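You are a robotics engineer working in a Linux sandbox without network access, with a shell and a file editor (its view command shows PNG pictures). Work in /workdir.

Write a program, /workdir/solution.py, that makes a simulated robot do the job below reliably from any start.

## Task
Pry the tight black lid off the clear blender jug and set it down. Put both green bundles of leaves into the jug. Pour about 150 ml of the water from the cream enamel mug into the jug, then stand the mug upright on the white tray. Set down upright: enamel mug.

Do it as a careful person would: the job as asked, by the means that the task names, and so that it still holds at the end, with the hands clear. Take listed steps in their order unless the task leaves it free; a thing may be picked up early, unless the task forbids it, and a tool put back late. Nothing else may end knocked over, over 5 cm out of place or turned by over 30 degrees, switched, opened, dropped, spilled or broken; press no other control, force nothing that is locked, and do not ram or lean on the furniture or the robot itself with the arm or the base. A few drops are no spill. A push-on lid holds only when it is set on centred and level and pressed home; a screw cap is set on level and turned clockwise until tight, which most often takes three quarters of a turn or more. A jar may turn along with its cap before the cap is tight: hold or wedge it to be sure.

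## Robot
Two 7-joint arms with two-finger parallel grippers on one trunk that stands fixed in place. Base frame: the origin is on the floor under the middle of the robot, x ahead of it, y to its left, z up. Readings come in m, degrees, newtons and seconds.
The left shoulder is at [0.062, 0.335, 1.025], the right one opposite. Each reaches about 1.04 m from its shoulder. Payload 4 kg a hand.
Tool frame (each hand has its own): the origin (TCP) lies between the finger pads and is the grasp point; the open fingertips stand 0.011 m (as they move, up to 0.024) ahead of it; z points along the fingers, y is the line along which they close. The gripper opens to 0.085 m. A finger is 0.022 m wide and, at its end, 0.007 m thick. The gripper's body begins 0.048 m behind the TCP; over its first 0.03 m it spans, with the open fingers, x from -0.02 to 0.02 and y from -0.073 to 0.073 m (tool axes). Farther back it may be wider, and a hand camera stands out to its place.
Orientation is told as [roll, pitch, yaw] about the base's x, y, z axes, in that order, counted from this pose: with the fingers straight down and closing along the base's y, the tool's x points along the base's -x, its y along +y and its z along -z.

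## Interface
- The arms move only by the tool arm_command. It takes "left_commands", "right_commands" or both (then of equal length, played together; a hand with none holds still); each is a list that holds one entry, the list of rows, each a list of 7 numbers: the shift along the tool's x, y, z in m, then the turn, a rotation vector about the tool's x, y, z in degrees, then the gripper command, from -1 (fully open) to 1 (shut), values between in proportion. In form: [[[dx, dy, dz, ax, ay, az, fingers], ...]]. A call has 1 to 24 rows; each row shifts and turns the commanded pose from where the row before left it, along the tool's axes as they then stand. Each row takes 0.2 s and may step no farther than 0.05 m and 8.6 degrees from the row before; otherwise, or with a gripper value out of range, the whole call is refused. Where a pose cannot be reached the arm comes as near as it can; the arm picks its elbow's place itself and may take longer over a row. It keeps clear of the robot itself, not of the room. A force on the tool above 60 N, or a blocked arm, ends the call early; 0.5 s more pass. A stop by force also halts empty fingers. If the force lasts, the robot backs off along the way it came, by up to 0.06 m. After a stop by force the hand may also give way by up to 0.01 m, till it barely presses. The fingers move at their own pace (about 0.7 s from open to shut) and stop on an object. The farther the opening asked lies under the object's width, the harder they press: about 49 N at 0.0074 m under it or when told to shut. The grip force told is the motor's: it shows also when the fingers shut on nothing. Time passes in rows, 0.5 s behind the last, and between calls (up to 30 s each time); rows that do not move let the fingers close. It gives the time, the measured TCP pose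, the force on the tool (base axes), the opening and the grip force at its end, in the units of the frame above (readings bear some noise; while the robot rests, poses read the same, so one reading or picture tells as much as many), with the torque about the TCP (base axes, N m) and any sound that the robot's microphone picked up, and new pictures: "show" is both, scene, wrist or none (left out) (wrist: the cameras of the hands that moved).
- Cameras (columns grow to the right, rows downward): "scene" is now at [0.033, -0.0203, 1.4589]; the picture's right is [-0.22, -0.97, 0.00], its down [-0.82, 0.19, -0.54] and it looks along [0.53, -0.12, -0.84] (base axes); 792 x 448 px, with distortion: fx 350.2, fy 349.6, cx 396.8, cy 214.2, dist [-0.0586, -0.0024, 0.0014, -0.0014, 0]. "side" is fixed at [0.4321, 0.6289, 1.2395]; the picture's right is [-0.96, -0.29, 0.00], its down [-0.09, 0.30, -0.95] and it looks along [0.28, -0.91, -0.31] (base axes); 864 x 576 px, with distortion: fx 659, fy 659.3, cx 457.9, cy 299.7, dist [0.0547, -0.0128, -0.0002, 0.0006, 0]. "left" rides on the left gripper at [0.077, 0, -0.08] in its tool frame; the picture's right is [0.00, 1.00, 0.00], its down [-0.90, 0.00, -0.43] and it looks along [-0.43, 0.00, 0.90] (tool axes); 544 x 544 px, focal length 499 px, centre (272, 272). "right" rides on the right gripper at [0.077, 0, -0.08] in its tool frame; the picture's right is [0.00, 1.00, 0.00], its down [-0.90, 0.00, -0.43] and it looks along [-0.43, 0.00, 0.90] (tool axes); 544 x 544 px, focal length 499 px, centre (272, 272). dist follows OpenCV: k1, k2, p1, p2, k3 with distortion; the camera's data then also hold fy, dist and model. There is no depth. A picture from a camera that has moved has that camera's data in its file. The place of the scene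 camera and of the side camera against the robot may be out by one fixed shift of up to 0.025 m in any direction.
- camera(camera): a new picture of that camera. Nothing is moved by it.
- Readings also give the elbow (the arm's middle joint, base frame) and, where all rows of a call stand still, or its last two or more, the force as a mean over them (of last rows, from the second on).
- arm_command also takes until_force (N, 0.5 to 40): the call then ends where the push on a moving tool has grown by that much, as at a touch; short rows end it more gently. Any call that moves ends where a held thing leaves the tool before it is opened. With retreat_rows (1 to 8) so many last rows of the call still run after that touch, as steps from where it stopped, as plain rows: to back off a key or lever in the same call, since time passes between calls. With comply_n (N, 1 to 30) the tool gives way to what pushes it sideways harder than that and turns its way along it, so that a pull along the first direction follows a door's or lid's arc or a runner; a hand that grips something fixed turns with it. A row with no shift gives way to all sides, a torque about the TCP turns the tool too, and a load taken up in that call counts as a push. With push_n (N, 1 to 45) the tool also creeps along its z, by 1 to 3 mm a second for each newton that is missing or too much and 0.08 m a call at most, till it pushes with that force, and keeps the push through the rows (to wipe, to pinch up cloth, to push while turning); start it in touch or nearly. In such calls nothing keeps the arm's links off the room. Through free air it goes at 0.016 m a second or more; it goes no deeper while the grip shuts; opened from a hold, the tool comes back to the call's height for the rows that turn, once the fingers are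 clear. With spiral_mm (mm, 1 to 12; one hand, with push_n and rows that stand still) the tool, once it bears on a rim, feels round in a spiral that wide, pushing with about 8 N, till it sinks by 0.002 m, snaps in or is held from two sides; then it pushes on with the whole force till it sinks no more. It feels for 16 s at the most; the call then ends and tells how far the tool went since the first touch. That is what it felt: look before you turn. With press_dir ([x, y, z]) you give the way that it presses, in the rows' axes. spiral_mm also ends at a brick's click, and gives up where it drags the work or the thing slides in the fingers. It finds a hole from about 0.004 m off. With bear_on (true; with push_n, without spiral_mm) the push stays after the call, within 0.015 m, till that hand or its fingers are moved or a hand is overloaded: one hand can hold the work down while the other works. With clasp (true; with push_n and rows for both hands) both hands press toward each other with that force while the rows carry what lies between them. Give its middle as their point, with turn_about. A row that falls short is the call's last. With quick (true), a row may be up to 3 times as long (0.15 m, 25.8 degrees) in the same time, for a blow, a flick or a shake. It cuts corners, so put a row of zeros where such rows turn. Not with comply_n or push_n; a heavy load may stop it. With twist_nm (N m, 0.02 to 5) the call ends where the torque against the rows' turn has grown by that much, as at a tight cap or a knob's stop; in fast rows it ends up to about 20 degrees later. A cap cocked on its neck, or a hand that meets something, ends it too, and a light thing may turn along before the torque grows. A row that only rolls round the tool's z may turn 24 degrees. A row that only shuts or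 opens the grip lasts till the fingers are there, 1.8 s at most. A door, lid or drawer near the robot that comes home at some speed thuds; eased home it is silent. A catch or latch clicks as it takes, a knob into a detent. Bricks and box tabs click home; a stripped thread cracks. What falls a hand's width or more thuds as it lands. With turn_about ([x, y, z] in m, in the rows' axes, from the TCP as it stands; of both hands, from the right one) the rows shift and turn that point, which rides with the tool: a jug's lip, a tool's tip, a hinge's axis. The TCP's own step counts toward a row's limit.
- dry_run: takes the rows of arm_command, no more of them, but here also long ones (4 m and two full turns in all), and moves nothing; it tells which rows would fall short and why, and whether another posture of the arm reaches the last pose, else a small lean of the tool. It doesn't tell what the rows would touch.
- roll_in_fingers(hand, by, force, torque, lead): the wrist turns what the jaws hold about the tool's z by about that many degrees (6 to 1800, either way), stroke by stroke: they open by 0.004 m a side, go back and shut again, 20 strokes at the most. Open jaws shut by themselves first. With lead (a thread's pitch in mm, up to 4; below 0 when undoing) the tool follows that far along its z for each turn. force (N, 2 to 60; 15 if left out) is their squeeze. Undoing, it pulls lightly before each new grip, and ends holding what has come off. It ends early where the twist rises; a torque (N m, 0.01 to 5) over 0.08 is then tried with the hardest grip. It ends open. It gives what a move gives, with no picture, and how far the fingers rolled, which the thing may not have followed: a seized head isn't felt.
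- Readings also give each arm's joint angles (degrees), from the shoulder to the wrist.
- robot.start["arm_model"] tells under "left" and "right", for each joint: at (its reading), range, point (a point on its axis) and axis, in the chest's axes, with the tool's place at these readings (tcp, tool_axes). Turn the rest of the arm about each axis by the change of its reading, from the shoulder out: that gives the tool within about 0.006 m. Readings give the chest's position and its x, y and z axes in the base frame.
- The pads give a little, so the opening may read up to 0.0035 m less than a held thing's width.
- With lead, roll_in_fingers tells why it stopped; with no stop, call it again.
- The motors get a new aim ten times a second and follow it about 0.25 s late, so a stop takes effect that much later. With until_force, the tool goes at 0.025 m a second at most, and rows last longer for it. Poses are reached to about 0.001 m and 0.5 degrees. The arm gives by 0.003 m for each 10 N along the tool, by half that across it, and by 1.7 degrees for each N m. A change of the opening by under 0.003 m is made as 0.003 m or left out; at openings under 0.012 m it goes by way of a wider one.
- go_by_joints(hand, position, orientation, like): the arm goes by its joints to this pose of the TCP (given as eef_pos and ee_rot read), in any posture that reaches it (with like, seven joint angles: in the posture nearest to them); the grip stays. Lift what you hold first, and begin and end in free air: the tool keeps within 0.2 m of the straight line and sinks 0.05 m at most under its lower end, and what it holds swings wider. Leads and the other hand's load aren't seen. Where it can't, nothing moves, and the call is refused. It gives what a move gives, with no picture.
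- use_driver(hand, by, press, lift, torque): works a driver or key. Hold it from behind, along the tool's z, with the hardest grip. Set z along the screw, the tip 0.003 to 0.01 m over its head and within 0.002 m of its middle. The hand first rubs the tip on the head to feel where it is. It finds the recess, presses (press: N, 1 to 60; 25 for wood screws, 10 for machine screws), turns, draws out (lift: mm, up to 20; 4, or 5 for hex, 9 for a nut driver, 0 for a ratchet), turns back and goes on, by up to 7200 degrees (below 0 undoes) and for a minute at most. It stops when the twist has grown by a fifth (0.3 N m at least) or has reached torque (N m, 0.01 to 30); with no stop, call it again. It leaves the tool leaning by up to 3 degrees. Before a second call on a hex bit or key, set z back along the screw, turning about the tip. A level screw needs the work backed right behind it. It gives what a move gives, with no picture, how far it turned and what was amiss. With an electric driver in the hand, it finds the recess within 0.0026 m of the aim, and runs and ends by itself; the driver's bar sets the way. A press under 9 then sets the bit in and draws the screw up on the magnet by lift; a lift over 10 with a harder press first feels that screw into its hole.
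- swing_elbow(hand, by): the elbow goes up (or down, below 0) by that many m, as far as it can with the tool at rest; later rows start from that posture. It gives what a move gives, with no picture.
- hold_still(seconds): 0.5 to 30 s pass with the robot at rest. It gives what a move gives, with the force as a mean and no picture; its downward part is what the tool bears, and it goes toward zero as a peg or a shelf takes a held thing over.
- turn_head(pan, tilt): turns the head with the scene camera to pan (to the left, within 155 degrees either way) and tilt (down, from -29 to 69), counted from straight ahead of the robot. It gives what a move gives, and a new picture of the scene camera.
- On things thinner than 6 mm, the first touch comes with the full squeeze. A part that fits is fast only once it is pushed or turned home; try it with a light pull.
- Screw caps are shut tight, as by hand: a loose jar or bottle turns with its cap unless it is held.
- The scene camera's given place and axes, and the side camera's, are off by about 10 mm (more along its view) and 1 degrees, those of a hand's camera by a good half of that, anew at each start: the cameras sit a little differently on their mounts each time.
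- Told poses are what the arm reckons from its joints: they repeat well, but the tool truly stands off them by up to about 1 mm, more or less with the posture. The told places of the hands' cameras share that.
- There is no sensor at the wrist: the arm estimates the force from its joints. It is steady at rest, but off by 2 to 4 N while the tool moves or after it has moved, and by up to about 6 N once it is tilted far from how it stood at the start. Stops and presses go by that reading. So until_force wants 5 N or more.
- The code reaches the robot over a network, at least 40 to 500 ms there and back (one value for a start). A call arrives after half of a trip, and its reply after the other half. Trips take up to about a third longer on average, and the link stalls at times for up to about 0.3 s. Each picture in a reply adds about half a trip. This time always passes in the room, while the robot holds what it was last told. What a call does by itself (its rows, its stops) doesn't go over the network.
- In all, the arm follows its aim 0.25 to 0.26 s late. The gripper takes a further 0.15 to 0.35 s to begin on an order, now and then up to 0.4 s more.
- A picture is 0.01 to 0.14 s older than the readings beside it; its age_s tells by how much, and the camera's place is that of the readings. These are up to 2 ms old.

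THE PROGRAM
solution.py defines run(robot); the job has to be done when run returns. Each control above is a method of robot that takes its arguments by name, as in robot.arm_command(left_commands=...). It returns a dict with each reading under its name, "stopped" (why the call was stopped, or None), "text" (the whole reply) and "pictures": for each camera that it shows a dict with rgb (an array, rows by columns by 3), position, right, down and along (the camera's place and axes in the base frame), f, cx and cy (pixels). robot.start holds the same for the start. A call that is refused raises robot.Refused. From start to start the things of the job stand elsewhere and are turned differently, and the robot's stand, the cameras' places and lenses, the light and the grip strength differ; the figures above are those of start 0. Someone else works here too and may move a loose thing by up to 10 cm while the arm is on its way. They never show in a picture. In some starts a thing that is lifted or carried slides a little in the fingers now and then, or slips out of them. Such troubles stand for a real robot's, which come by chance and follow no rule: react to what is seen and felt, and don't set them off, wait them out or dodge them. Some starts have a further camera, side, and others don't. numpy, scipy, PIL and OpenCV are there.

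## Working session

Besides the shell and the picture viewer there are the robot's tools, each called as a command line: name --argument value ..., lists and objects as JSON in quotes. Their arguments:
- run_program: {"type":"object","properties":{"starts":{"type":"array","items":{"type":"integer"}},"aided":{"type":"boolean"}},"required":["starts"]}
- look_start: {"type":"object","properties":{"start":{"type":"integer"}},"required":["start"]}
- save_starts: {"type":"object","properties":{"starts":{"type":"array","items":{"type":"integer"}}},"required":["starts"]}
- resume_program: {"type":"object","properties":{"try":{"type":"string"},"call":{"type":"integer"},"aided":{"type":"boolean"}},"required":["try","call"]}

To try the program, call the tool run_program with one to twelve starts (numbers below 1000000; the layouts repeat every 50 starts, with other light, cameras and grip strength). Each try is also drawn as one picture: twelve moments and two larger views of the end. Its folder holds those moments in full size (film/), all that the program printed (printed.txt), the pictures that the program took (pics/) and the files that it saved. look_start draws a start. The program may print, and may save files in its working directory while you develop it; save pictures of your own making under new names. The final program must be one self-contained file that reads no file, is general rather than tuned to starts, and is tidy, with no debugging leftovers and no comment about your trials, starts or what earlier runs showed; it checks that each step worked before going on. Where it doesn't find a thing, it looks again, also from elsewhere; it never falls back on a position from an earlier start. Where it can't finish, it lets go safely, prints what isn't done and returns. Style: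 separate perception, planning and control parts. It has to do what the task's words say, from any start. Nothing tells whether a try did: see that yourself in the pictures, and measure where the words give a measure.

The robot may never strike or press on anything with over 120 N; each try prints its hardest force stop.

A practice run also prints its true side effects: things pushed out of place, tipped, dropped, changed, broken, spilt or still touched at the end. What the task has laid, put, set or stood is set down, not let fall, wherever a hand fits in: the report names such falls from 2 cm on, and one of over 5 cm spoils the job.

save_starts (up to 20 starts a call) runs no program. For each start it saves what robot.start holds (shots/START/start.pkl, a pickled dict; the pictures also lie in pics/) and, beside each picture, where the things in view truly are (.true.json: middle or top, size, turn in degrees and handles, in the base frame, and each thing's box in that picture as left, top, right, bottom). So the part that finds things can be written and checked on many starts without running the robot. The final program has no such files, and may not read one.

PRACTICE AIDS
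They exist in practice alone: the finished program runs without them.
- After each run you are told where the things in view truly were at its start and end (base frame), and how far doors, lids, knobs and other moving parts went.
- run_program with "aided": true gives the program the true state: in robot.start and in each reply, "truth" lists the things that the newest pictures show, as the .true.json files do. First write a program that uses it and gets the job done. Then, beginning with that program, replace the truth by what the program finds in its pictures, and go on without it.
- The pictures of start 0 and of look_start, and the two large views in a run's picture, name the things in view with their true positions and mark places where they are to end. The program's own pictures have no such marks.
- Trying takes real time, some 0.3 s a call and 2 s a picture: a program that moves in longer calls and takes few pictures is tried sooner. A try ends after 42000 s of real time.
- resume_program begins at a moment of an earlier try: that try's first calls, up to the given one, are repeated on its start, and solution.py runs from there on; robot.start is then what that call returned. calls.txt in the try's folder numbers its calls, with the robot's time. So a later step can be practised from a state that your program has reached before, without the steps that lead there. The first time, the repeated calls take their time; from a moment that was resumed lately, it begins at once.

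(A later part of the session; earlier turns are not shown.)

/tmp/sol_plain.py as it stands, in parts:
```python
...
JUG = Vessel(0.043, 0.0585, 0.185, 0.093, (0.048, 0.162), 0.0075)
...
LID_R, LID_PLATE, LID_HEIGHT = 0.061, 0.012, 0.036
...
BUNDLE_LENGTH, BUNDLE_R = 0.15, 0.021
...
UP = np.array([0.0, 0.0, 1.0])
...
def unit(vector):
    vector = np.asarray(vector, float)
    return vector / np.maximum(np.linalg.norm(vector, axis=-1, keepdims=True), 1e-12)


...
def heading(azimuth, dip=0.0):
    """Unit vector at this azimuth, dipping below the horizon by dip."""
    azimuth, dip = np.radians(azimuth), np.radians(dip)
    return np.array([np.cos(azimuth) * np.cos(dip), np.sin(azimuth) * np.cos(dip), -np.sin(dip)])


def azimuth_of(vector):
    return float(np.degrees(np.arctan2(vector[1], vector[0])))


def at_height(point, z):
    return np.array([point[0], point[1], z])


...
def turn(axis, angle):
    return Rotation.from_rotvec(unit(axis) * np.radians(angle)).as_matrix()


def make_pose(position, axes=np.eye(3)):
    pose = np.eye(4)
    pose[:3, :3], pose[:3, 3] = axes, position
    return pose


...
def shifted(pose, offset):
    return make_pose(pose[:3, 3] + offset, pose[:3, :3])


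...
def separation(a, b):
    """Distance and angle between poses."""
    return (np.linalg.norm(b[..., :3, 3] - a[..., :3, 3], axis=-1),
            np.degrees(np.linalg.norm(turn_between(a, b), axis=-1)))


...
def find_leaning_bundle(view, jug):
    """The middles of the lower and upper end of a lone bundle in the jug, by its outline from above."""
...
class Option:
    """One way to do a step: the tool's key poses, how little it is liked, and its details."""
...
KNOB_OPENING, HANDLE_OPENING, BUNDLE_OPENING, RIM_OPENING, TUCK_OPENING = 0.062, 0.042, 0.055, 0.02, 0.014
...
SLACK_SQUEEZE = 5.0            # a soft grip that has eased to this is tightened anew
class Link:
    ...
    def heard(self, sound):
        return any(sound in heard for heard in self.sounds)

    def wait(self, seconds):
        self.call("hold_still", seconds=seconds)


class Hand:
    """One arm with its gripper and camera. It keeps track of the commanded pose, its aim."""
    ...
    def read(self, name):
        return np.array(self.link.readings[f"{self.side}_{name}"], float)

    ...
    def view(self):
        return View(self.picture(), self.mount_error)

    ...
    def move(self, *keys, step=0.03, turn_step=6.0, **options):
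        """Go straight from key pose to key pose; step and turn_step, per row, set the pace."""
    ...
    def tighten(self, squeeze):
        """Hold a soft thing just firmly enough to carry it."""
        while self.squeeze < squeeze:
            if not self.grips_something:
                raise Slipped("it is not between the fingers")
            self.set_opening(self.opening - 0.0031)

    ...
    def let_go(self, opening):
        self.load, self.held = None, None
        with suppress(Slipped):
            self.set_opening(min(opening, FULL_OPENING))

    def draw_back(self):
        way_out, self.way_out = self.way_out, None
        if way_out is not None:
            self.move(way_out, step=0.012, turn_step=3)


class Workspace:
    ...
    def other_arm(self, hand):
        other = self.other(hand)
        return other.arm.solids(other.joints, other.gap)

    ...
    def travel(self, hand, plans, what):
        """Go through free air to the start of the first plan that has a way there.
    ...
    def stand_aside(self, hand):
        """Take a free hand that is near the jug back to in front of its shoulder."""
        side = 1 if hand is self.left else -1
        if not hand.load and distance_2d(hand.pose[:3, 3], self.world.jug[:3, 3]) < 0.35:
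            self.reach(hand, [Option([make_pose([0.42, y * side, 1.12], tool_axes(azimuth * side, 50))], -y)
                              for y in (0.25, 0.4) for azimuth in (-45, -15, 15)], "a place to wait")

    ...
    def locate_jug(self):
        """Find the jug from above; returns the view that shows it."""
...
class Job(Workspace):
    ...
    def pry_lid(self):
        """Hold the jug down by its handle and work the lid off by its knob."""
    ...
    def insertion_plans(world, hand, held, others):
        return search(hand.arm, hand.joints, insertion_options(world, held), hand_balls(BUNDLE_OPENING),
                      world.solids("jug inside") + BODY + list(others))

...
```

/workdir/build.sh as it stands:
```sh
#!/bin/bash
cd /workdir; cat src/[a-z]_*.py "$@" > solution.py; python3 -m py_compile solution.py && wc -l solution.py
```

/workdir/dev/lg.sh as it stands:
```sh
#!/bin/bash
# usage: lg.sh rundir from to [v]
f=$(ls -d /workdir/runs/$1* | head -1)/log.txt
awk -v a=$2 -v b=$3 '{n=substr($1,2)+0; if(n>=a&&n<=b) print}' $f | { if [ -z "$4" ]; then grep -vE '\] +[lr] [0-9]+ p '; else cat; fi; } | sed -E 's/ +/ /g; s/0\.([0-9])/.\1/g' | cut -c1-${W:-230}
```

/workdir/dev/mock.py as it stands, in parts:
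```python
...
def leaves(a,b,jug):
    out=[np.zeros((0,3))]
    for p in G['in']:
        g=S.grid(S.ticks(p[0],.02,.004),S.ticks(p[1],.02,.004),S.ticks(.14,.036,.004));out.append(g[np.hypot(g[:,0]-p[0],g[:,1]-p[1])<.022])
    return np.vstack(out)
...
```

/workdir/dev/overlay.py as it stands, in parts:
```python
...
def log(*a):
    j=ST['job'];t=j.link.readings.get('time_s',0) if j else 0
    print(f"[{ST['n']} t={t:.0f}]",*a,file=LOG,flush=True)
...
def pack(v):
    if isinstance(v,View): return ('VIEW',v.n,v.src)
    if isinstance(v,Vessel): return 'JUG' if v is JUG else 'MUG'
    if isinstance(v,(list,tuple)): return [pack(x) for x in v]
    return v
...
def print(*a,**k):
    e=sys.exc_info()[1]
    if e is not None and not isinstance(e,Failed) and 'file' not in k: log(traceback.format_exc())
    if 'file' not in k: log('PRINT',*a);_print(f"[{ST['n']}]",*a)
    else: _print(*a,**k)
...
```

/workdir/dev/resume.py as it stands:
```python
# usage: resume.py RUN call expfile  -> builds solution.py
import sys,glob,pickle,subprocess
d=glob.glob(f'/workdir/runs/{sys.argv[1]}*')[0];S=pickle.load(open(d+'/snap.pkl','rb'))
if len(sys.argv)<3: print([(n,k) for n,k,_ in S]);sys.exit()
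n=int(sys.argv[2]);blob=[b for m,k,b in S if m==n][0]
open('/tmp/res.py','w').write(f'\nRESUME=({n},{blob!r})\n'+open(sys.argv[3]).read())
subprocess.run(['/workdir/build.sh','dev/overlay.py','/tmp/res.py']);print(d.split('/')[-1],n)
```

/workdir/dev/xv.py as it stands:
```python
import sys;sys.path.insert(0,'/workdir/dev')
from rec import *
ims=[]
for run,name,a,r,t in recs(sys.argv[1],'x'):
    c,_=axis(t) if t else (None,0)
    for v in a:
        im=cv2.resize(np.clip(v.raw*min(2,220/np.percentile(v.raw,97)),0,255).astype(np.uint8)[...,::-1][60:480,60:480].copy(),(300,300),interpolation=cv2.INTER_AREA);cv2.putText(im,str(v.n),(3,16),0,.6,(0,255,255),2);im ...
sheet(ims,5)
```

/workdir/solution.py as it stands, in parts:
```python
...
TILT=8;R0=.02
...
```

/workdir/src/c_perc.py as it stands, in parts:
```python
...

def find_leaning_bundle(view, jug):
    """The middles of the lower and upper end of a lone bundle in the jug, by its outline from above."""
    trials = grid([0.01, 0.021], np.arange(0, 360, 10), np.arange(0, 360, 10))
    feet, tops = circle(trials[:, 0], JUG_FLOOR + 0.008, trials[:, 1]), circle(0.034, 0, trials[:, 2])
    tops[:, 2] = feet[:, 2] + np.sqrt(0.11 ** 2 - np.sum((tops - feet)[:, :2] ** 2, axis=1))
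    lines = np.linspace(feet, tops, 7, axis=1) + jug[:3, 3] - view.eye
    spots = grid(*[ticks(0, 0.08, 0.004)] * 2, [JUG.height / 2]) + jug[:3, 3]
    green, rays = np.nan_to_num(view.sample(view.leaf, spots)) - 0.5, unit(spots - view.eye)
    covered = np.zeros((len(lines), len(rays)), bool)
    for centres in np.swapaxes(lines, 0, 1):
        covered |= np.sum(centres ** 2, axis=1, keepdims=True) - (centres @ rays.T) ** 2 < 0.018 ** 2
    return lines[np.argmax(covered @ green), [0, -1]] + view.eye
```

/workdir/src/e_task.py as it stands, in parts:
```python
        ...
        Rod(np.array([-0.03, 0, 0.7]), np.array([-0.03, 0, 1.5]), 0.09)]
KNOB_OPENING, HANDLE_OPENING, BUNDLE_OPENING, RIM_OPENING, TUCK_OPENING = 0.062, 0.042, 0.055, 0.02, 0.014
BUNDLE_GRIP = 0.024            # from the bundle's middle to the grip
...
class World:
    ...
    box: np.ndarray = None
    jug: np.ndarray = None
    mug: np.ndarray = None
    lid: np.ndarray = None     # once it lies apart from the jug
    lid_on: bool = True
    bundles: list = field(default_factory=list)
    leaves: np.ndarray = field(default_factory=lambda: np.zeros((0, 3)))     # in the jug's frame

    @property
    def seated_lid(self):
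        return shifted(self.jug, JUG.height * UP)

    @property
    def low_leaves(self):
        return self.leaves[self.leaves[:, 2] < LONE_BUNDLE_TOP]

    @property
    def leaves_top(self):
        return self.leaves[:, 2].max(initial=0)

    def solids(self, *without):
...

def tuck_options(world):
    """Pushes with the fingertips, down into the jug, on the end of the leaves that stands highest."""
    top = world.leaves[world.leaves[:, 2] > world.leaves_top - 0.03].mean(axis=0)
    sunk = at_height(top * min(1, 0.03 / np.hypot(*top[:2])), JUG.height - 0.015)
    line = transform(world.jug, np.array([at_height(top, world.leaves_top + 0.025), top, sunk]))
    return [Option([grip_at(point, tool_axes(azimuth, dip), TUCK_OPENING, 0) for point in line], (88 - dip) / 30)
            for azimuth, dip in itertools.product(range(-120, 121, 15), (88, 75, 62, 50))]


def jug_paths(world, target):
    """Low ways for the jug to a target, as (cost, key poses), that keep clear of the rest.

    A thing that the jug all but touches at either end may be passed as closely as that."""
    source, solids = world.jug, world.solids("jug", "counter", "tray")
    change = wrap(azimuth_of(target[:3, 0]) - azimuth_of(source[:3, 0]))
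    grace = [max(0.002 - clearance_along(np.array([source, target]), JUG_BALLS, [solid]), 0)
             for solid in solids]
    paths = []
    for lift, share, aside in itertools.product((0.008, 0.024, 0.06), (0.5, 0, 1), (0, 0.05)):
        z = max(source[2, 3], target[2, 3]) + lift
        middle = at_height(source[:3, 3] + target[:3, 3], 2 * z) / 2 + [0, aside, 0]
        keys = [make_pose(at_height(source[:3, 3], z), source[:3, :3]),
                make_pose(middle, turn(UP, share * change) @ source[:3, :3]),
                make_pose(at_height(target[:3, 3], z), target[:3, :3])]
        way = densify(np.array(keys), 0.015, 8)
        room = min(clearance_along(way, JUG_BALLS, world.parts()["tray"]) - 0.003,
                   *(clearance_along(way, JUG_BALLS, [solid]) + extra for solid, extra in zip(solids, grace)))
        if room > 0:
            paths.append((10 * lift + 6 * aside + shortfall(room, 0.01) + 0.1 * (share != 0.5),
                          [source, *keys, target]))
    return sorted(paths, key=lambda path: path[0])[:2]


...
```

```bash
cd /workdir; W=150 bash dev/lg.sh 039_start15 0 270 | grep -vE "find_|travel"; python3 dev/resume.py 029_start2 135 /tmp/x.py
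```

```text
[127 t=268] ends [ .0197 -.0072 .03 -.0335 .0059 .1254]
[130 t=280] (1, .127, 80, 180, 1, np.float64(4.0))
[132 t=286] TRUTH blender jug [ .6 -.213 .853 -179. 0. ] bundle [ .618 -.22 .846 2. 123. ]
[133 t=287] TRUTH blender jug [ .595 -.221 .853 -169. 0. ] bundle [ .615 -.227 .847 17. 122. ]
[134 t=289] TRUTH blender jug [ .596 -.234 .853 -151. 0. ] bundle [ .617 -.233 .847 37. 120. ]
[135 t=291] TRUTH blender jug [ .6 -.247 .853 -137. 0. ] bundle [ .622 -.24 .846 53. 117. ]
[142 t=307] ends [ .0161 .0135 .03 -.0116 -.0319 .1263]
[149 t=325] == take_bundle
[161 t=346] TRUTH bundle [ .603 -.032 .817 -81. 17. ]
[162 t=349] TRUTH bundle [ .615 -.007 .916 -81. 17. ]
[162 t=349] == insert_bundle
[163 t=351] TRUTH bundle [ .639 -.027 .956 -48. 6. ]
[164 t=357] TRUTH bundle [ .638 -.166 1.088 -10. 74. ]
[165 t=361] TRUTH bundle [ .61 -.207 1.036 -116. 93. ]
[167 t=366] TRUTH bundle [ .61 -.205 .94 -115. 93. ]
[168 t=367] TRUTH bundle [ .607 -.212 .886 92. 69. ]
[175 t=385] cpu total 3.304816737
2433 solution.py
029_start2 135
```

resume_program --try "029_start2" --call 135 --aided true

```text
start 2: the program ran to its end; ended at 386 s after 54 calls; force stops 0; side effects: blender jug was pushed out of place; picture: runs/040_start2/film.png
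truly, at the start (base frame, m): blender jug middle [0.857, -0.468, 0.853], turned 91.0 degrees; pandan bundle middle [0.732, 0.008, 0.787], turned -163.0 degrees; pandan bundle middle [0.747, -0.05, 0.783], turned -155.0 degrees; enamel cup middle [0.684, 0.152, 0.805], turned 0.0 degrees; draining tray top [0.772, -0.123, 0.764], turned -163.0 degrees
truly, at the end (base frame, m): blender jug middle [0.635, -0.298, 0.853], turned 168.0 degrees; pandan bundle middle [0.664, -0.321, 0.927], turned 96.0 degrees; pandan bundle middle [0.651, -0.299, 0.845], turned 68.0 degrees; enamel cup middle [0.684, 0.152, 0.805], turned 0.0 degrees; draining tray top [0.774, -0.122, 0.764], turned -163.0 degrees; pandan tea box middle [0.705, -0.615, 1.197], turned 0.0 degrees; blender rotor middle [0.658, -0.303, 0.783], turned to -9.6 degrees (shut 0.0, open 360.0); waffle maker cord middle [0.948, -0.519, 0.942]; blender lid middle [0.822, -0.223, 0.782], turned 110.0 degrees; waffle maker middle [0.825, -0.73, 1.204], turned -90.0 degrees; waffle maker socket switch middle [1.02, -0.381, 0.926], turned to -7.0 degrees (shut -7.0, open 7.0); waffle maker plug middle [1.018, -0.35, 0.901], turned -90.0 degrees; waffle maker lid middle [0.828, -0.73, 1.251], turned to -0.0 degrees (shut 0.0, open 95.0)
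truly, parts that move: blender rotor turns from 0 (shut) to 360 (open) degrees: -9.5 at the start, -10.4 to -8.8 on the way, -9.6 at the end; oven door turns from 0 (shut) to 88 (open) degrees: 0 at the start, 0 to 0 on the way, 0 at the end; waffle maker lid turns from 0 (shut) to 95 (open) degrees: -0 at the start, -0 to -0 on the way, -0 at the end; waffle maker socket switch turns from -7 (shut) to 7 (open) degrees: -7 at the start, -7 to -7 on the way, -7 at the end; oven socket switch turns from -7 (shut) to 7 (open) degrees: 7 at the start, 7 to 7 on the way, 7 at the end; sideboard top drawer slides from 0 (shut) to 280 (open) mm: 0 at the start, 0 to 0 on the way, 0 at the end; sideboard middle drawer slides from 0 (shut) to 280 (open) mm: 0 at the start, 0 to 0 on the way, 0 at the end
```

```bash
cd /workdir; W=150 bash dev/lg.sh 040_start2 0 270 | grep -vE "find_|travel"; python3 dev/xv.py '0[34][09]_start'
```

```text
[137 t=266] ends [-.0207 .0036 .03 .034 0. .1254]
[140 t=278] (1, .127, 70, 0, 1, np.float64(4.0))
[142 t=284] TRUTH blender jug [ .642 -.296 .853 122. 0. ] bundle [ .656 -.314 .843 10. 54. ]
[143 t=286] TRUTH blender jug [ .642 -.295 .853 134. 0. ] bundle [ .659 -.309 .843 24. 55. ]
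[144 t=287] TRUTH blender jug [ .638 -.297 .853 152. 0. ] bundle [ .656 -.303 .844 46. 55. ]
[145 t=289] TRUTH blender jug [ .634 -.298 .853 168. 0. ] bundle [ .651 -.298 .844 69. 57. ]
[154 t=307] ends [-.0105 -.0182 .03 .0059 .0335 .1257]
[161 t=325] == take_bundle
[175 t=350] TRUTH bundle [ .734 .007 .816 -161. 15. ]
[176 t=352] TRUTH bundle [ .712 .001 .915 -161. 15. ]
[176 t=352] == insert_bundle
[177 t=357] TRUTH bundle [ .708 -.139 .937 -112. 57. ]
[178 t=360] TRUTH bundle [ .664 -.236 1.066 -117. 77. ]
[179 t=364] TRUTH bundle [ .664 -.322 1.035 76. 90. ]
[181 t=368] TRUTH bundle [ .665 -.324 .946 76. 90. ]
[182 t=370] TRUTH bundle [ .664 -.321 .927 93. 92. ]
[189 t=386] cpu total 4.26676388
```

```bash
cd /workdir; cat > dev/x4.py <<'EOF'

def insertion_options(world, held):
    options=[]
    for azimuth, aside, sense, top_z in itertools.product(range(-120, 121, 15), (0,35,-35), (1,-1), np.arange(0.03, 0.11, 0.008)):
        outward=heading(azimuth+aside)
        hanging = np.column_stack([-UP, heading(azimuth - 90), -heading(azimuth)])
        mouth = make_pose(world.jug[:3, 3] + JUG.height * UP, turn(np.cross(UP, heading(azimuth+aside+sense*DIR)), TILT) @ hanging)
        above = shifted(mouth, R0 * outward + (BUNDLE_LENGTH / 2 + 0.02) * UP)
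        deep = shifted(mouth, R1 * outward + (top_z - BUNDLE_LENGTH / 2) * UP)
        options.append(Option([pose @ np.linalg.inv(held) for pose in (above, deep)], 25 * top_z,(azimuth,aside,sense,top_z)))
    return options
def experiment(job):
    hand,world=job.left,job.world
    plans = job.insertion_plans(world, hand, hand.held, job.other_arm(hand))
    plan = job.travel(hand, plans, "the jug's mouth");above, deep =plan.keys;log('top_z',plan.detail,world.jug[:3,3])
    hand.tighten(SLACK_SQUEEZE);v=[]
    hand.way_out = above
    hand.move(deep, step=0.005, until_force=6);v.append(job.right.view())
    hand.let_go(BUNDLE_OPENING);job.link.wait(.5);hand.draw_back()
    job.stand_aside(hand);v.append(job.locate_jug());e=find_leaning_bundle(v[-1],world.jug)-world.jug[:3,3]
    log('top_z ends',azimuth_of(e[0]),azimuth_of(e[1]),e.mean(0))
    REC.append(('x',pack(v),None,{}))
EOF
(echo "TILT=15;DIR=65;R0=.015;R1=.02"; cat dev/x4.py) > /tmp/x.py; python3 dev/resume.py 029_start15 105 /tmp/x.py
```

```text
2422 solution.py
029_start15 105
```

resume_program --try "029_start15" --call 105 --aided true

```text
start 15: the program ran to its end; ended at 243 s after 13 calls; force stops 0; side effects: blender jug was pushed out of place; picture: runs/041_start15/film.png
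truly, at the start (base frame, m): blender jug middle [0.692, -0.298, 0.853], turned -109.0 degrees; pandan bundle middle [0.615, -0.027, 0.787], turned -86.0 degrees; pandan bundle middle [0.675, -0.025, 0.783], turned -78.0 degrees; enamel cup middle [0.651, 0.241, 0.805], turned 73.0 degrees; draining tray top [0.752, -0.017, 0.764], turned -86.0 degrees; pandan tea box middle [0.655, -0.565, 1.197], turned 0.0 degrees; oven door middle [0.608, -0.746, 0.981], turned to 0.0 degrees (shut 0.0, open 88.0)
truly, at the end (base frame, m): blender jug middle [0.61, -0.208, 0.853], turned 169.0 degrees; pandan bundle middle [0.605, -0.031, 0.787], turned -80.0 degrees; pandan bundle middle [0.633, -0.208, 0.843], turned -79.0 degrees; enamel cup middle [0.651, 0.241, 0.805], turned 73.0 degrees; draining tray top [0.752, -0.017, 0.764], turned -86.0 degrees; pandan tea box middle [0.655, -0.565, 1.197], turned 0.0 degrees; blender rotor middle [0.633, -0.212, 0.783], turned to -0.2 degrees (shut 0.0, open 360.0); blender lid middle [0.593, -0.394, 0.778], turned 141.0 degrees; waffle maker cord middle [0.898, -0.469, 0.942]; waffle maker socket switch middle [0.97, -0.331, 0.926], turned to -7.0 degrees (shut -7.0, open 7.0); waffle maker plug middle [0.968, -0.3, 0.901], turned -90.0 degrees
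truly, parts that move: oven door turns from 0 (shut) to 88 (open) degrees: 0 at the start, 0 to 0 on the way, 0 at the end; blender rotor turns from 0 (shut) to 360 (open) degrees: 0 at the start, -0.2 to 0.5 on the way, -0.2 at the end; sideboard top drawer slides from 0 (shut) to 280 (open) mm: 0 at the start, 0 to 0 on the way, 0 at the end; waffle maker socket switch turns from -7 (shut) to 7 (open) degrees: -7 at the start, -7 to -7 on the way, -7 at the end; oven socket switch turns from -7 (shut) to 7 (open) degrees: 7 at the start, 7 to 7 on the way, 7 at the end
```

```bash
cd /workdir; W=170 bash dev/lg.sh 041_start15 100 170 | grep -E "TRUTH|top_z" | tail -5; python3 dev/resume.py 029_start2 122 /tmp/x.py
```

```text
[109 t=227] TRUTH bundle [ .649 -.225 .913 -131. 91. ]
[110 t=228] TRUTH bundle [ .648 -.226 .908 -131. 91. ]
[112 t=229] TRUTH bundle [ .647 -.214 .853 -114. 94. ]
[114 t=233] TRUTH bundle [ .633 -.208 .843 -79. 125. ]
[118 t=243] top_z ends -69.99999999999993 10.0 [.0006 .0069 .0777]
2422 solution.py
029_start2 122
```

resume_program --try "029_start2" --call 122 --aided true

```text
start 2: the program ran to its end; ended at 261 s after 11 calls; force stops 0; side effects: blender jug was pushed out of place; picture: runs/042_start2/film.png
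truly, at the start (base frame, m): blender jug middle [0.857, -0.468, 0.853], turned 91.0 degrees; pandan bundle middle [0.732, 0.008, 0.787], turned -163.0 degrees; pandan bundle middle [0.747, -0.05, 0.783], turned -155.0 degrees; enamel cup middle [0.684, 0.152, 0.805], turned 0.0 degrees; draining tray top [0.772, -0.123, 0.764], turned -163.0 degrees
truly, at the end (base frame, m): blender jug middle [0.638, -0.298, 0.853], turned 113.0 degrees; pandan bundle middle [0.732, 0.008, 0.787], turned -163.0 degrees; pandan bundle middle [0.642, -0.316, 0.841], turned 165.0 degrees; enamel cup middle [0.684, 0.152, 0.805], turned 0.0 degrees; draining tray top [0.772, -0.123, 0.764], turned -163.0 degrees; pandan tea box middle [0.705, -0.615, 1.197], turned 0.0 degrees; blender rotor middle [0.647, -0.32, 0.783], turned to 4.5 degrees (shut 0.0, open 360.0); waffle maker cord middle [0.948, -0.519, 0.942]; waffle maker middle [0.825, -0.73, 1.204], turned -90.0 degrees; blender lid middle [0.82, -0.224, 0.782], turned 110.0 degrees; waffle maker lid middle [0.828, -0.73, 1.251], turned to -0.0 degrees (shut 0.0, open 95.0); waffle maker socket switch middle [1.02, -0.381, 0.926], turned to -7.0 degrees (shut -7.0, open 7.0)
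truly, parts that move: blender rotor turns from 0 (shut) to 360 (open) degrees: -0 at the start, -0 to 4.5 on the way, 4.5 at the end; sideboard top drawer slides from 0 (shut) to 280 (open) mm: 0 at the start, 0 to 0 on the way, 0 at the end; oven door turns from 0 (shut) to 88 (open) degrees: 0 at the start, 0 to 0 on the way, 0 at the end; waffle maker socket switch turns from -7 (shut) to 7 (open) degrees: -7 at the start, -7 to -7 on the way, -7 at the end; waffle maker lid turns from 0 (shut) to 95 (open) degrees: -0 at the start, -0 to -0 on the way, -0 at the end; oven socket switch turns from -7 (shut) to 7 (open) degrees: 7 at the start, 7 to 7 on the way, 7 at the end
```

```bash
cd /workdir; W=170 bash dev/lg.sh 042_start2 100 170 | grep -E "TRUTH|top_z" | tail -5; python3 dev/xv.py '04[12]_start'
```

```text
[125 t=242] top_z (-60, 35, -1, np.float64(.054)) [ .6462 -.3184 .76 ]
[126 t=247] TRUTH bundle [ .665 -.329 .919 -74. 77. ]
[128 t=249] TRUTH bundle [ .657 -.337 .855 -141. 96. ]
[130 t=252] TRUTH bundle [ .642 -.316 .841 165. 125. ]
[133 t=261] top_z ends -1.000000000000046 16.00000000000003 [-.0056 .004 .0777]
```

```bash
cd /workdir; python3 - <<'EOF'
import re
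p='src/c_perc.py';s=open(p).read();s=s[:s.index('\n\ndef find_leaning_bundle')];open(p,'w').write(s)
p='src/e_task.py';s=open(p).read()
a=s.index('def tuck_options');b=s.index('def jug_paths');s=s[:a]+s[b:]
s=s.replace("KNOB_OPENING, HANDLE_OPENING, BUNDLE_OPENING, RIM_OPENING, TUCK_OPENING = 0.062, 0.042, 0.055, 0.02, 0.014","KNOB_OPENING, HANDLE_OPENING, BUNDLE_OPENING, RIM_OPENING = 0.062, 0.042, 0.055, 0.02")
s=s.replace('''    @property
    def leaves_top(self):
        return self.leaves[:, 2].max(initial=0)

''','')
open(p,'w').write(s)
EOF
W=190 bash dev/lg.sh 029_start0 153 160 v; echo; W=230 bash dev/lg.sh 029_start18 66 85 v | grep -v "find_"; W=230 bash dev/lg.sh 029_start18 104 121 v | grep -v "find_" | tail -14
```

```text
[155 t=347] travel [left, the mug] -> plan c=4.31 [P(.534,.033,.848 x@24 z@24/30), P(.609,.066,.826 x@24 z@24/30)] q=[ 61. 52. 0. 103. -99. -61. 30.] None cpu .6
[156 t=347] find_rim [view156, MUG, [.6112 .0673 .76 ]] -> [[.6101 .0685 .76 ], .7831]
[157 t=348] l 1 p [.5326 .0341 .8481] F [-1.0, -.5, 1.3] open .0850 gap .0852 .0 
[158 t=353] l 18 p [.6083 .0675 .8252] F [.3, -.8, 1.2] open .0850 gap .0852 .2 
[159 t=354] l 1 p [.6081 .067 .8259] F [.0, -1.4, 3.1] open .0735 gap .0747 1.8 
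[159 t=354] PRINT pour_water: the fingers did not close on the mug
[159 t=354] == recover

[67 t=151] l 14 p [.6637 .0268 .8529] F [1.5, 2.8, -.9] open .0420 gap .0416 .0 
[68 t=152] l 1 p [.6633 .0264 .8537] F [2.8, 2.8, .1] open .0030 gap .0147 37.6 
[70 t=153] r 1 p [.7308 .0167 1.0471] F [.3, .5, 1.3] open .0620 gap .0625 .0 
[71 t=156] r 14 p [.7598 .033 .9853] F [.1, .2, -.3] open .0620 gap .0625 .0 
[72 t=158] r 1 p [.7597 .0322 .9859] F [1.0, -.2, .7] open .0270 gap .0381 34.8 
[73 t=159] r 3 p [.7597 .0323 .986 ] F [1.5, .5, -3.3] open .0270 gap .0381 34.7 
[74 t=160] r 3 p [.7598 .0327 .9882] F [-.6, -.3, -7.2] open .0270 gap .0381 35.2 
[75 t=162] TRUTH blender jug [ .742 .033 .857 -176. 1. ] blender lid [ .765 .035 .968 -176. 1. ]
[75 t=162] r 3 p [.7598 .0328 .9907] F [-1.0, -.6, -9.5] open .0270 gap .0381 35.0 
[76 t=163] r 3 p [.7604 .0331 .9918] F [-1.4, -.5, -1.6] open .0270 gap .0381 34.5 
[77 t=164] r 2 p [.7602 .0332 .9919] F [-1.0, -.5, -1.6] open .0270 gap .0381 34.3 
[78 t=165] r 3 p [.7604 .033 .9919] F [-1.3, -.6, -1.4] open .0270 gap .0381 35.1 
[79 t=166] r 2 p [.7605 .033 .9918] F [-1.4, -.3, -1.2] open .0270 gap .0381 34.4 
[80 t=167] r 3 p [.7605 .0329 .9918] F [-1.5, -.5, -1.4] open .0270 gap .0381 35.0 
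[81 t=168] r 2 p [.7602 .0326 .9918] F [-1.2, .0, -9.6] open .0270 gap .0381 34.9 
[82 t=169] r 3 p [.7599 .033 .992 ] F [-.4, -.2, -9.4] open .0270 gap .0381 35.0 
[83 t=170] r 2 p [.7599 .0332 .9923] F [-1.4, -.6, -9.5] open .0270 gap .0381 35.0 
[84 t=172] r 3 p [.7598 .0329 .9908] F [-.4, 1.4, -5.1] open .0270 gap .0381 34.9 stopped in row 3 (right hand): the arm was blocked; the commanded pose is now the measured one 
[84 t=172] PRINT pry_lid: stopped in row 3 (right hand): the arm was blocked; the commanded pose is now the measured one
[84 t=172] == recover
[111 t=230] r 3 p [.7615 .0324 .9885] F [2.1, -1.8, -8.3] open .0270 gap .0381 34.6 
[112 t=231] TRUTH blender jug [ .743 .035 .857 -177. 1. ]
[112 t=231] r 3 p [.7617 .0324 .9907] F [1.2, -2.0, -1.3] open .0270 gap .0381 34.2 
[113 t=232] TRUTH blender lid [ .766 .036 .969 -177. 1. ]
[113 t=232] r 3 p [.7617 .0327 .9913] F [1.5, -1.7, -1.9] open .0270 gap .0381 34.3 
[114 t=233] r 2 p [.7623 .0328 .9913] F [.9, -1.8, -1.6] open .0270 gap .0381 34.3 
[115 t=235] r 3 p [.7621 .0325 .9914] F [1.1, -1.4, -1.2] open .0270 gap .0381 34.3 
[116 t=236] r 2 p [.7619 .0324 .9912] F [1.7, -1.7, -9.8] open .0270 gap .0381 34.5 
[117 t=237] r 3 p [.7623 .0324 .9915] F [1.0, -1.3, -1.3] open .0270 gap .0381 34.5 
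[118 t=238] r 2 p [.7623 .0327 .9915] F [1.2, -2.0, -1.4] open .0270 gap .0381 34.6 
[119 t=239] r 3 p [.7623 .0324 .9915] F [1.2, -1.5, -1.5] open .0270 gap .0381 34.3 
[120 t=241] r 2 p [.7621 .0328 .9894] F [.7, -.5, -4.8] open .0270 gap .0381 34.7 stopped in row 2 (right hand): the arm was blocked; the commanded pose is now the measured one 
[120 t=241] PRINT pry_lid: stopped in row 2 (right hand): the arm was blocked; the commanded pose is now the measured one
[120 t=241] == recover
```

```bash
cd /workdir; W=330 bash dev/lg.sh 029_start18 60 154 | grep -E "travel.*(handle|the lid)|PRINT|pop" ; W=150 bash dev/lg.sh 029_start18 140 154 v | grep -v find_| tail -12; ls runs/029_start18 runs/029_start18/film; sed -n '84,86p' runs/029_start18/calls.txt | cut -c1-300
```

```text
[63 t=140] travel [left, the jug's handle] -> plan c=.39 [P(.598,.021,.877 x@5 z@5/20), P(.663,.027,.853 x@5 z@5/20)] q=[ 53. 52. 0. 112. -64. -62. 15.] cpu .8
[65 t=147] travel [right, the lid] -> plan c=.37 [P(.732,.016,1.047 x@30 z@30/62), P(.760,.033,.986 x@30 z@30/62), P(.760,.033,1.036 x@30 z@30/62)] q=[26. 45. -0. 46. -2. 62. 4.] None cpu .0
[84 t=172] PRINT pry_lid: stopped in row 3 (right hand): the arm was blocked; the commanded pose is now the measured one
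[101 t=213] travel [left, the jug's handle] -> plan c=.52 [P(.603,.005,.877 x@19 z@19/20), P(.665,.026,.853 x@19 z@19/20)] q=[ 57. 56. 0. 96. -88. -66. 30.] cpu .9
[102 t=217] travel [right, the lid] -> plan c=.48 [P(.740,.009,1.047 x@45 z@45/62), P(.763,.032,.986 x@45 z@45/62), P(.763,.032,1.036 x@45 z@45/62)] q=[ 22. 47. -0. 41. -11. 66. 25.] None cpu .0
[120 t=241] PRINT pry_lid: stopped in row 2 (right hand): the arm was blocked; the commanded pose is now the measured one
[135 t=276] travel [left, the jug's handle] -> plan c=.53 [P(.603,.011,.897 x@18 z@18/20), P(.666,.031,.873 x@18 z@18/20)] q=[ 57. 53. 0. 98. 93. 65. -149.] cpu .3
[136 t=279] travel [right, the lid] -> plan c=.51 [P(.730,.001,1.038 x@45 z@45/50), P(.762,.033,.985 x@45 z@45/50), P(.762,.033,1.035 x@45 z@45/50)] q=[ 19. 38. -0. 67. -25. 41. 39.] None cpu .0
[148 t=296] TRUTH blender jug [ .745 .037 .86 -177. 1. ] blender lid [ .766 .037 .971 -177. 1. ]
[148 t=296] r 3 p [.7602 .0316 .993 ] F [-.9, 1.5, -11.8] open .0270 gap .0381 34.8 
[149 t=298] r 3 p [.7603 .0317 .9936] F [-.5, 1.1, -12.0] open .0270 gap .0381 34.7 
[150 t=299] r 3 p [.7602 .0319 .9936] F [-.3, 1.1, -12.1] open .0270 gap .0381 34.5 
[151 t=301] TRUTH blender jug [ .743 .038 .853 -177. 0. ] blender lid [ .765 .038 .983 -177. 2. ]
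[151 t=301] r 2 p [.7584 .032 1.0047] F [-.6, -.8, .7] open .0270 gap .0381 34.7 pop
[152 t=303] TRUTH blender lid [ .766 .038 .994 -177. 2. ]
[152 t=303] r 2 p [.7595 .0321 1.0152] F [.3, -.2, -.3] open .0270 gap .0381 34.5 
[153 t=304] l 1 p [.6639 .0307 .8739] F [1.3, 3.9, -1.5] open .0420 gap .042 .1 
[154 t=306] l 6 p [.6026 .0109 .8983] F [.5, 3.6, 2.3] open .0420 gap .042 .1 
[154 t=306] == set_lid_down
[154 t=306] reach a place for the lid plan c=1.40 [P(.760,.033,1.015 x@45 z@45/50), P(.760,.033,1.015 x@45 z@45/50), P(.601,-.472,1.015 x@45 z@45/50),
runs/029_start18:
calls.txt
film
film.png
log.txt
pics
printed.txt
rec.pkl
snap.pkl
solution.py

runs/029_start18/film:
00_0s.png
01_28s.png
02_72s.png
03_103s.png
04_135s.png
05_169s.png
06_239s.png
07_299s.png
08_378s.png
09_471s.png
10_656s.png
11_738s.png
84 172.1 s arm_command
85 173.2 s hold_still
86 174.7 s arm_command
```

```bash
cd /workdir; python3 -c "
import cv2,numpy as np
a=[cv2.imread('runs/029_start18/film/'+f) for f in('05_169s.png','07_299s.png')];print(a[0].shape)
cv2.imwrite('dev/m1.jpg',np.hstack([cv2.resize(x,None,fx=700/x.shape[1],fy=700/x.shape[1]) for x in a]))"
for r in runs/02[5-9]_start*; do echo $r $(grep -B9 -m1 -E ' pop *$' $r/log.txt | grep -E '\] +r [0-9]+ p' | sed -E 's/.*p \[ *([-0-9.]+) +([-0-9.]+) +([-0-9.]+) *\] F \[[^,]*,[^,]*, ([^]]*)\].*/\3:\4/' | tr '\n' ' '); done | sed 's/runs.//'
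```

```text
(400, 640, 3)
025_start0 0.9857:1.0 0.9859:1.4 0.986:-3.7 0.9887:-8.3 0.9919:-10.5 0.994:-12.2 1.0003:0.1
025_start1 0.9854:2.6 0.9858:2.9 0.9859:-4.3 0.988:-9.7 0.9908:-10.1 0.9925:-12.2 0.9992:-0.1
025_start14 1.0479:-0.7 0.9853:0.0 0.9856:0.8 0.9863:-5.4 0.9889:-9.3 0.9954:-3.0
025_start16 1.0515:1.2 0.9897:1.3 0.9899:1.2 0.9901:-5.3 0.9927:-7.6 0.9992:-0.2
025_start18 1.0475:-0.5 0.9851:0.9 0.9863:1.0 0.9864:-4.1 0.989:-8.5 0.9921:-10.2 0.9982:-0.2
025_start2 1.0474:1.3 0.9856:2.1 0.9866:4.7 0.9867:-2.1 0.9887:-7.3 0.9953:1.2
025_start24 1.0473:-0.3 0.9854:1.7 0.9857:1.3 0.9859:-6.0 0.9886:-8.5 0.9916:-10.8 0.9986:0.0
025_start26 0.9906:-11.4 0.9927:-12.8 0.9948:-15.1 0.9973:-17.5 0.9993:-17.9 1.0092:1.0
025_start3 1.0477:0.1 0.9851:1.8 0.9859:1.5 0.986:-4.3 0.9887:-10.9 0.9952:-0.3
025_start4 1.0465:0.3 0.9859:2.5 0.9864:3.5 0.9864:-1.2 0.9884:-6.9 0.9907:-8.9 0.9967:0.7
025_start6 1.0512:-1.0 0.9894:-0.8 0.9896:-0.8 0.9898:-6.4 0.9924:-9.9 0.995:-11.4 1.0116:-0.1
025_start8 0.9894:-8.0 0.9917:-10.3 0.9947:-11.9 0.9967:-11.1 1.0057:-1.4
026_start0 0.9861:-5.3 0.9889:-8.5 0.9912:-10.7 0.9938:-12.5 0.9959:-14.1 1.0043:-0.7
026_start14 1.0472:-0.1 0.9853:0.5 0.9856:0.4 0.986:-6.6 0.9885:-9.0 1.0017:1.7
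026_start4 1.0472:2.6 0.9859:1.6 0.9863:2.1 0.9864:-2.3 0.9881:-7.8 0.9909:-10.2 0.9964:1.2
026_start8 1.0472:-0.5 0.9855:1.3 0.9857:1.8 0.9867:-4.2 0.9891:-9.6 0.992:-11.0 0.9974:-0.1
027_start0 0.9859:1.3 0.9859:-6.5 0.9891:-9.7 0.9912:-12.5 0.9935:-13.8 0.9957:-15.5 1.0045:0.6
027_start4 1.0472:0.6 0.9851:1.8 0.9854:1.8 0.9855:-4.4 0.9883:-8.7 0.991:-10.7 0.9965:0.0
028_start0 0.9854:0.1 0.986:1.1 0.9863:-6.2 0.9886:-9.2 0.9913:-11.9 0.9935:-12.9 0.9995:0.6
028_start14 1.0477:-0.1 0.9856:0.7 0.9859:0.4 0.9863:-5.7 0.9885:-9.5 0.9994:1.4
028_start4 1.0469:1.8 0.9848:0.7 0.9858:1.6 0.9859:-5.0 0.9887:-8.9 0.9909:-10.0 0.9965:0.9
028_start8 1.0472:0.3 0.9854:1.1 0.9859:2.3 0.9861:-4.4 0.9888:-8.4 0.9917:-11.2 0.9985:-0.8
029_start0 0.9858:1.1 0.9859:1.4 0.9861:-5.7 0.9886:-9.0 0.9912:-10.8 0.9937:-13.0 0.9998:0.2
029_start15 1.0476:3.2 0.985:1.6 0.9862:4.8 0.9863:-0.3 0.9917:0.9
029_start18 0.988:-7.3 0.9902:-9.2 0.9914:-10.4 0.993:-11.8 0.9936:-12.0 0.9936:-12.1 1.0047:0.7
029_start2 1.0471:1.8 0.9855:2.1 0.986:3.3 0.9862:-3.4 0.9891:-5.7 1.0014:4.4
029_start21
029_start6
```

View /workdir/dev/m1.jpg

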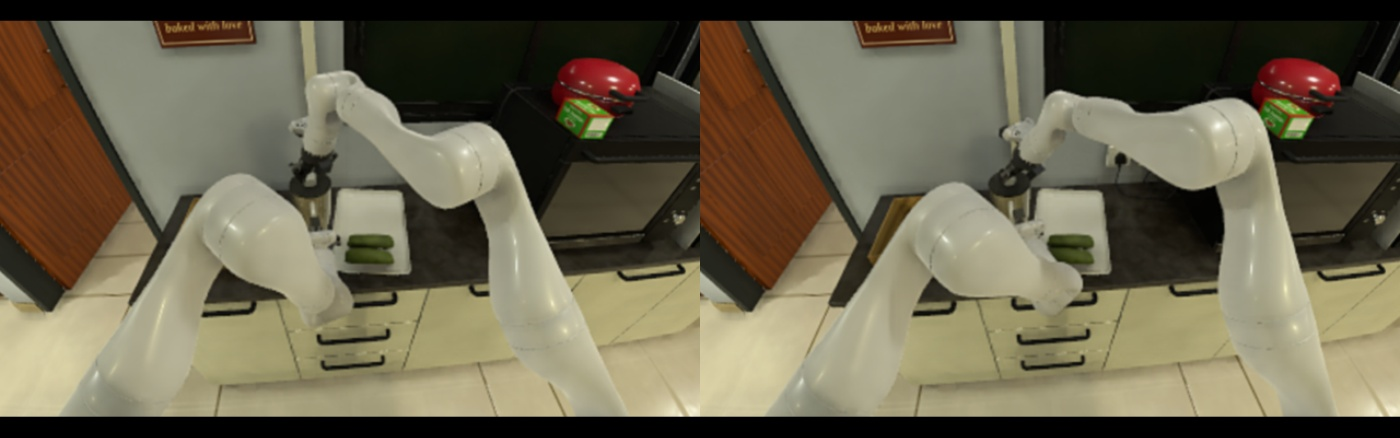

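```bash
cd /workdir; cat > dev/x6.py <<'EOF'

def pull_up(self, limit):
    self.link.sounds.clear()
    seated, resting = self.aim, self.read("ft_force")[2]
    lid=(seated@self.held)[:3,3]+JUG.height*UP;side=unit(at_height(seated[:3,1],0));pivot=lid-LID_R*side
    for angle in np.arange(1,12,1.):
        R=turn(np.cross(side,UP),angle)
        self.move(make_pose(pivot+R@(seated[:3,3]-pivot)+0.002*UP,R@seated[:3,:3]),step=0.0015,turn_step=.5)
        log('angle',angle,separation(seated,self.pose),self.read('ft_torque'))
        if self.link.heard('pop'): return True
    self.move(seated,step=.003,turn_step=1);return False
Hand.pull_up=pull_up
def experiment(job):
    job.pry_lid()
EOF
python3 dev/resume.py 029_start18 89 dev/x6.py
```

```text
2386 solution.py
029_start18 89
```

resume_program --try "029_start18" --call 89 --aided true

```text
start 18: the program ran to its end; ended at 236 s after 27 calls; force stops 0; side effects: blender jug was pushed out of place; blender jug/cap is still touched; picture: runs/043_start18/film.png
truly, at the start (base frame, m): blender jug middle [0.747, -0.429, 0.853], turned -135.0 degrees; pandan bundle middle [0.625, -0.126, 0.787], turned -98.0 degrees; pandan bundle middle [0.684, -0.137, 0.783], turned -90.0 degrees; enamel cup middle [0.634, 0.2, 0.805], turned 0.0 degrees; draining tray top [0.761, -0.145, 0.764], turned -98.0 degrees; pandan tea box middle [0.655, -0.615, 1.197], turned 0.0 degrees
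truly, at the end (base frame, m): blender jug middle [0.742, 0.035, 0.853], turned -177.0 degrees; pandan bundle middle [0.625, -0.126, 0.787], turned -98.0 degrees; pandan bundle middle [0.684, -0.137, 0.783], turned -90.0 degrees; enamel cup middle [0.634, 0.2, 0.805], turned 0.0 degrees; draining tray top [0.761, -0.145, 0.764], turned -98.0 degrees; blender lid middle [0.764, 0.037, 0.994], turned -177.0 degrees; blender rotor middle [0.766, 0.036, 0.783], turned to 0.0 degrees (shut 0.0, open 360.0); draining tray middle [0.761, -0.145, 0.768], turned -98.0 degrees; sideboard top drawer middle [0.694, -0.075, 0.587], slid to 0.0 (shut 0.0, open 0.28); wooden tray middle [0.76, 0.355, 0.795], turned 0.0 degrees; waffle maker plug middle [0.968, -0.35, 0.901], turned -90.0 degrees
truly, parts that move: oven door turns from 0 (shut) to 88 (open) degrees: 0 at the start, 0 to 0 on the way, 0 at the end; oven timer turns from 0 (shut) to 270 (open) degrees: 0 at the start, 0 to 0 on the way, 0 at the end; blender rotor turns from 0 (shut) to 360 (open) degrees: -0 at the start, -0 to -0 on the way, 0 at the end; waffle maker socket switch turns from -7 (shut) to 7 (open) degrees: -7 at the start, -7 to -7 on the way, -7 at the end; oven socket switch turns from -7 (shut) to 7 (open) degrees: 7 at the start, 7 to 7 on the way, 7 at the end; waffle maker lid turns from 0 (shut) to 95 (open) degrees: -0 at the start, -0 to -0 on the way, -0 at the end; sideboard top drawer slides from 0 (shut) to 280 (open) mm: 0 at the start, 0 to 0 on the way, 0 at the end
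```

```bash
cd /workdir; W=150 bash dev/lg.sh 043_start18 105 170 v | grep -v find_ | tail -32
```

```text
[105 t=222] l 1 p [.6642 .0277 .8532] F [-.2, 4.3, .6] open .0030 gap .0147 37.9 
[107 t=223] r 1 p [.7382 .0087 1.0475] F [.9, .1, .0] open .0620 gap .0625 .1 
[108 t=226] r 14 p [.7612 .0325 .9854] F [1.2, -.8, -.5] open .0620 gap .0625 .1 
[109 t=228] r 1 p [.7618 .0316 .9858] F [2.2, -.9, -.1] open .0270 gap .0381 34.3 
[110 t=229] r 3 p [.7613 .0323 .9858] F [2.3, -.7, -4.2] open .0270 gap .0381 34.3 
[110 t=229] angle 1.0 (np.float64(.00025100791799054933), np.float64(.37749682254848616)) [0. .27 .37]
[111 t=230] r 2 p [.7605 .0336 .9873] F [2.3, -1.1, -5.5] open .0270 gap .0381 34.4 
[111 t=230] angle 2.0 (np.float64(.002387294898046358), np.float64(1.1527419411710056)) [.23 .41 .4 ]
[112 t=231] TRUTH blender lid [ .764 .036 .966 -177. 1. ]
[112 t=231] r 2 p [.7598 .0335 .9881] F [1.9, -.8, -6.5] open .0270 gap .0381 34.3 
[112 t=231] angle 3.0 (np.float64(.0032267316892739184), np.float64(1.5899310873806058)) [.47 .57 .34]
[113 t=232] TRUTH blender lid [ .764 .037 .969 -177. 4. ]
[113 t=232] r 2 p [.7597 .0352 .9915] F [.4, .6, -2.6] open .0270 gap .0381 35.1 pop
[113 t=232] angle 4.0 (np.float64(.006821980835293113), np.float64(4.246772654016782)) [-.21 .05 .37]
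[114 t=233] TRUTH blender lid [ .764 .037 .993 -177. 3. ]
[114 t=233] r 4 p [.7589 .0347 1.0153] F [.7, -1.2, -.8] open .0270 gap .0381 35.1 
[115 t=234] l 1 p [.6642 .0277 .8535] F [.2, 2.3, -1.2] open .0420 gap .042 .1 
[116 t=236] l 6 p [.6028 .0059 .8774] F [.8, 2.6, -.8] open .0420 gap .042 .1 
[116 t=236] cpu total 3.205297927
```

```bash
cd /workdir; for r in runs/029_start{0,15,18}; do grep -A9 '== take_mug' $r/log.txt | grep -E "open 0.07|TRUTH|travel" | sed -E 's/ +/ /g; s/0\.([0-9])/.\1/g' | cut -c1-150; done; grep -m2 "enamel" runs/029_start0/log.txt | sed -E 's/.*enamel/enamel/' | cut -c1-80
```

```text
[155 t=347] travel [left, the mug] -> plan c=4.31 [P(.534,.033,.848 x@24 z@24/30), P(.609,.066,.826 x@24 z@24/30)] q=[ 61. 52. 0. 103. -99. -61. 30.] 
[159 t=354] l 1 p [.6081 .067 .8259] F [.0, -1.4, 3.1] open .0735 gap .0747 1.8 
[175 t=401] travel [left, the mug] -> plan c=4.80 [P(.527,.069,.847 x@0 z@0/45), P(.609,.069,.825 x@0 z@0/45)] q=[ 46. 37. -0. 123. -67. -34. 26.] Non
[179 t=408] l 1 p [.6089 .0686 .8256] F [-.5, -.4, 2.3] open .0735 gap .0801 38.6 
[180 t=410] TRUTH enamel cup [ .596 .069 .825 179. 0. ]
[180 t=410] l 5 p [.6089 .0685 .846 ] F [-1.9, .8, -1.7] open .0735 gap .0801 38.0 
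[186 t=409] travel [left, the mug] -> plan c=5.72 [P(.605,.152,.848 x@64 z@64/30), P(.641,.226,.826 x@64 z@64/30)] q=[ 44. 62. 0. 72. 56. 81. -136.] N
[190 t=416] l 1 p [.6447 .2226 .8262] F [-1.2, .3, -1.7] open .0735 gap .0789 22.8 
[191 t=418] TRUTH enamel cup [ .651 .241 .825 74. 0. ]
[191 t=418] l 5 p [.6449 .2227 .8465] F [-1.1, .3, -6.1] open .0735 gap .0789 22.6 
[269 t=602] travel [left, the mug] -> plan c=7.73 [P(.574,.127,.848 x@56 z@56/30), P(.620,.195,.826 x@56 z@56/30)] q=[ 49. 59. 0. 82. 59. 76. -140.] N
[273 t=608] l 1 p [.6188 .199 .8255] F [-.8, 2.3, 2.8] open .0735 gap .0783 22.3 
[274 t=610] TRUTH enamel cup [.634 .201 .825 0. 0. ]
[274 t=610] l 5 p [.6192 .1994 .8453] F [.6, 3.6, .9] open .0735 gap .0783 22.6 
enamel cup [  0.596   0.069   0.805 178.      0.   ] draining tray [   0.814   -
enamel cup [  0.596   0.069   0.825 179.      0.   ]
```

```bash
cd /workdir; W=170 bash dev/lg.sh 029_start0 160 177 v | grep -E "MUG|TRUTH| l [0-9]"; ls runs/029_start0/film; grep -E "^(15[89]|16[0-2]) " runs/029_start0/calls.txt
```

```text
[161 t=356] l 1 p [.6079 .0672 .8254] F [-.2, .1, .6] open .0850 gap .0852 .0 
[162 t=358] l 8 p [.5333 .0326 .8482] F [-.5, -.1, 1.9] open .0850 gap .0852 .1 
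[171 t=382] find_rim [view171, MUG, [.6112 .0673 .76 ]] -> [[.6111 .0688 .76 ], .8437]
[171 t=382] find_handle [MUG, [[view171, [.6111 .0688 .76 ]]]] -> [179, .5992]
[172 t=385] l 1 p [.5719 .1066 1.0027] F [.3, .5, 2.9] open .0850 gap .0852 .1 
[176 t=401] find_rim [view176, MUG, [.6111 .0688 .76 ]] -> [[.6105 .0689 .76 ], .5669]
[177 t=402] l 1 p [.5264 .0687 .8473] F [-.3, -.6, 2.4] open .0850 gap .0852 .1 
00_0s.png
01_26s.png
02_51s.png
03_80s.png
04_104s.png
05_128s.png
06_163s.png
07_206s.png
08_260s.png
09_344s.png
10_444s.png
11_536s.png
158 352.6 s arm_command
159 353.9 s arm_command
160 355.0 s hold_still
161 356.2 s arm_command
162 358.5 s arm_command
```

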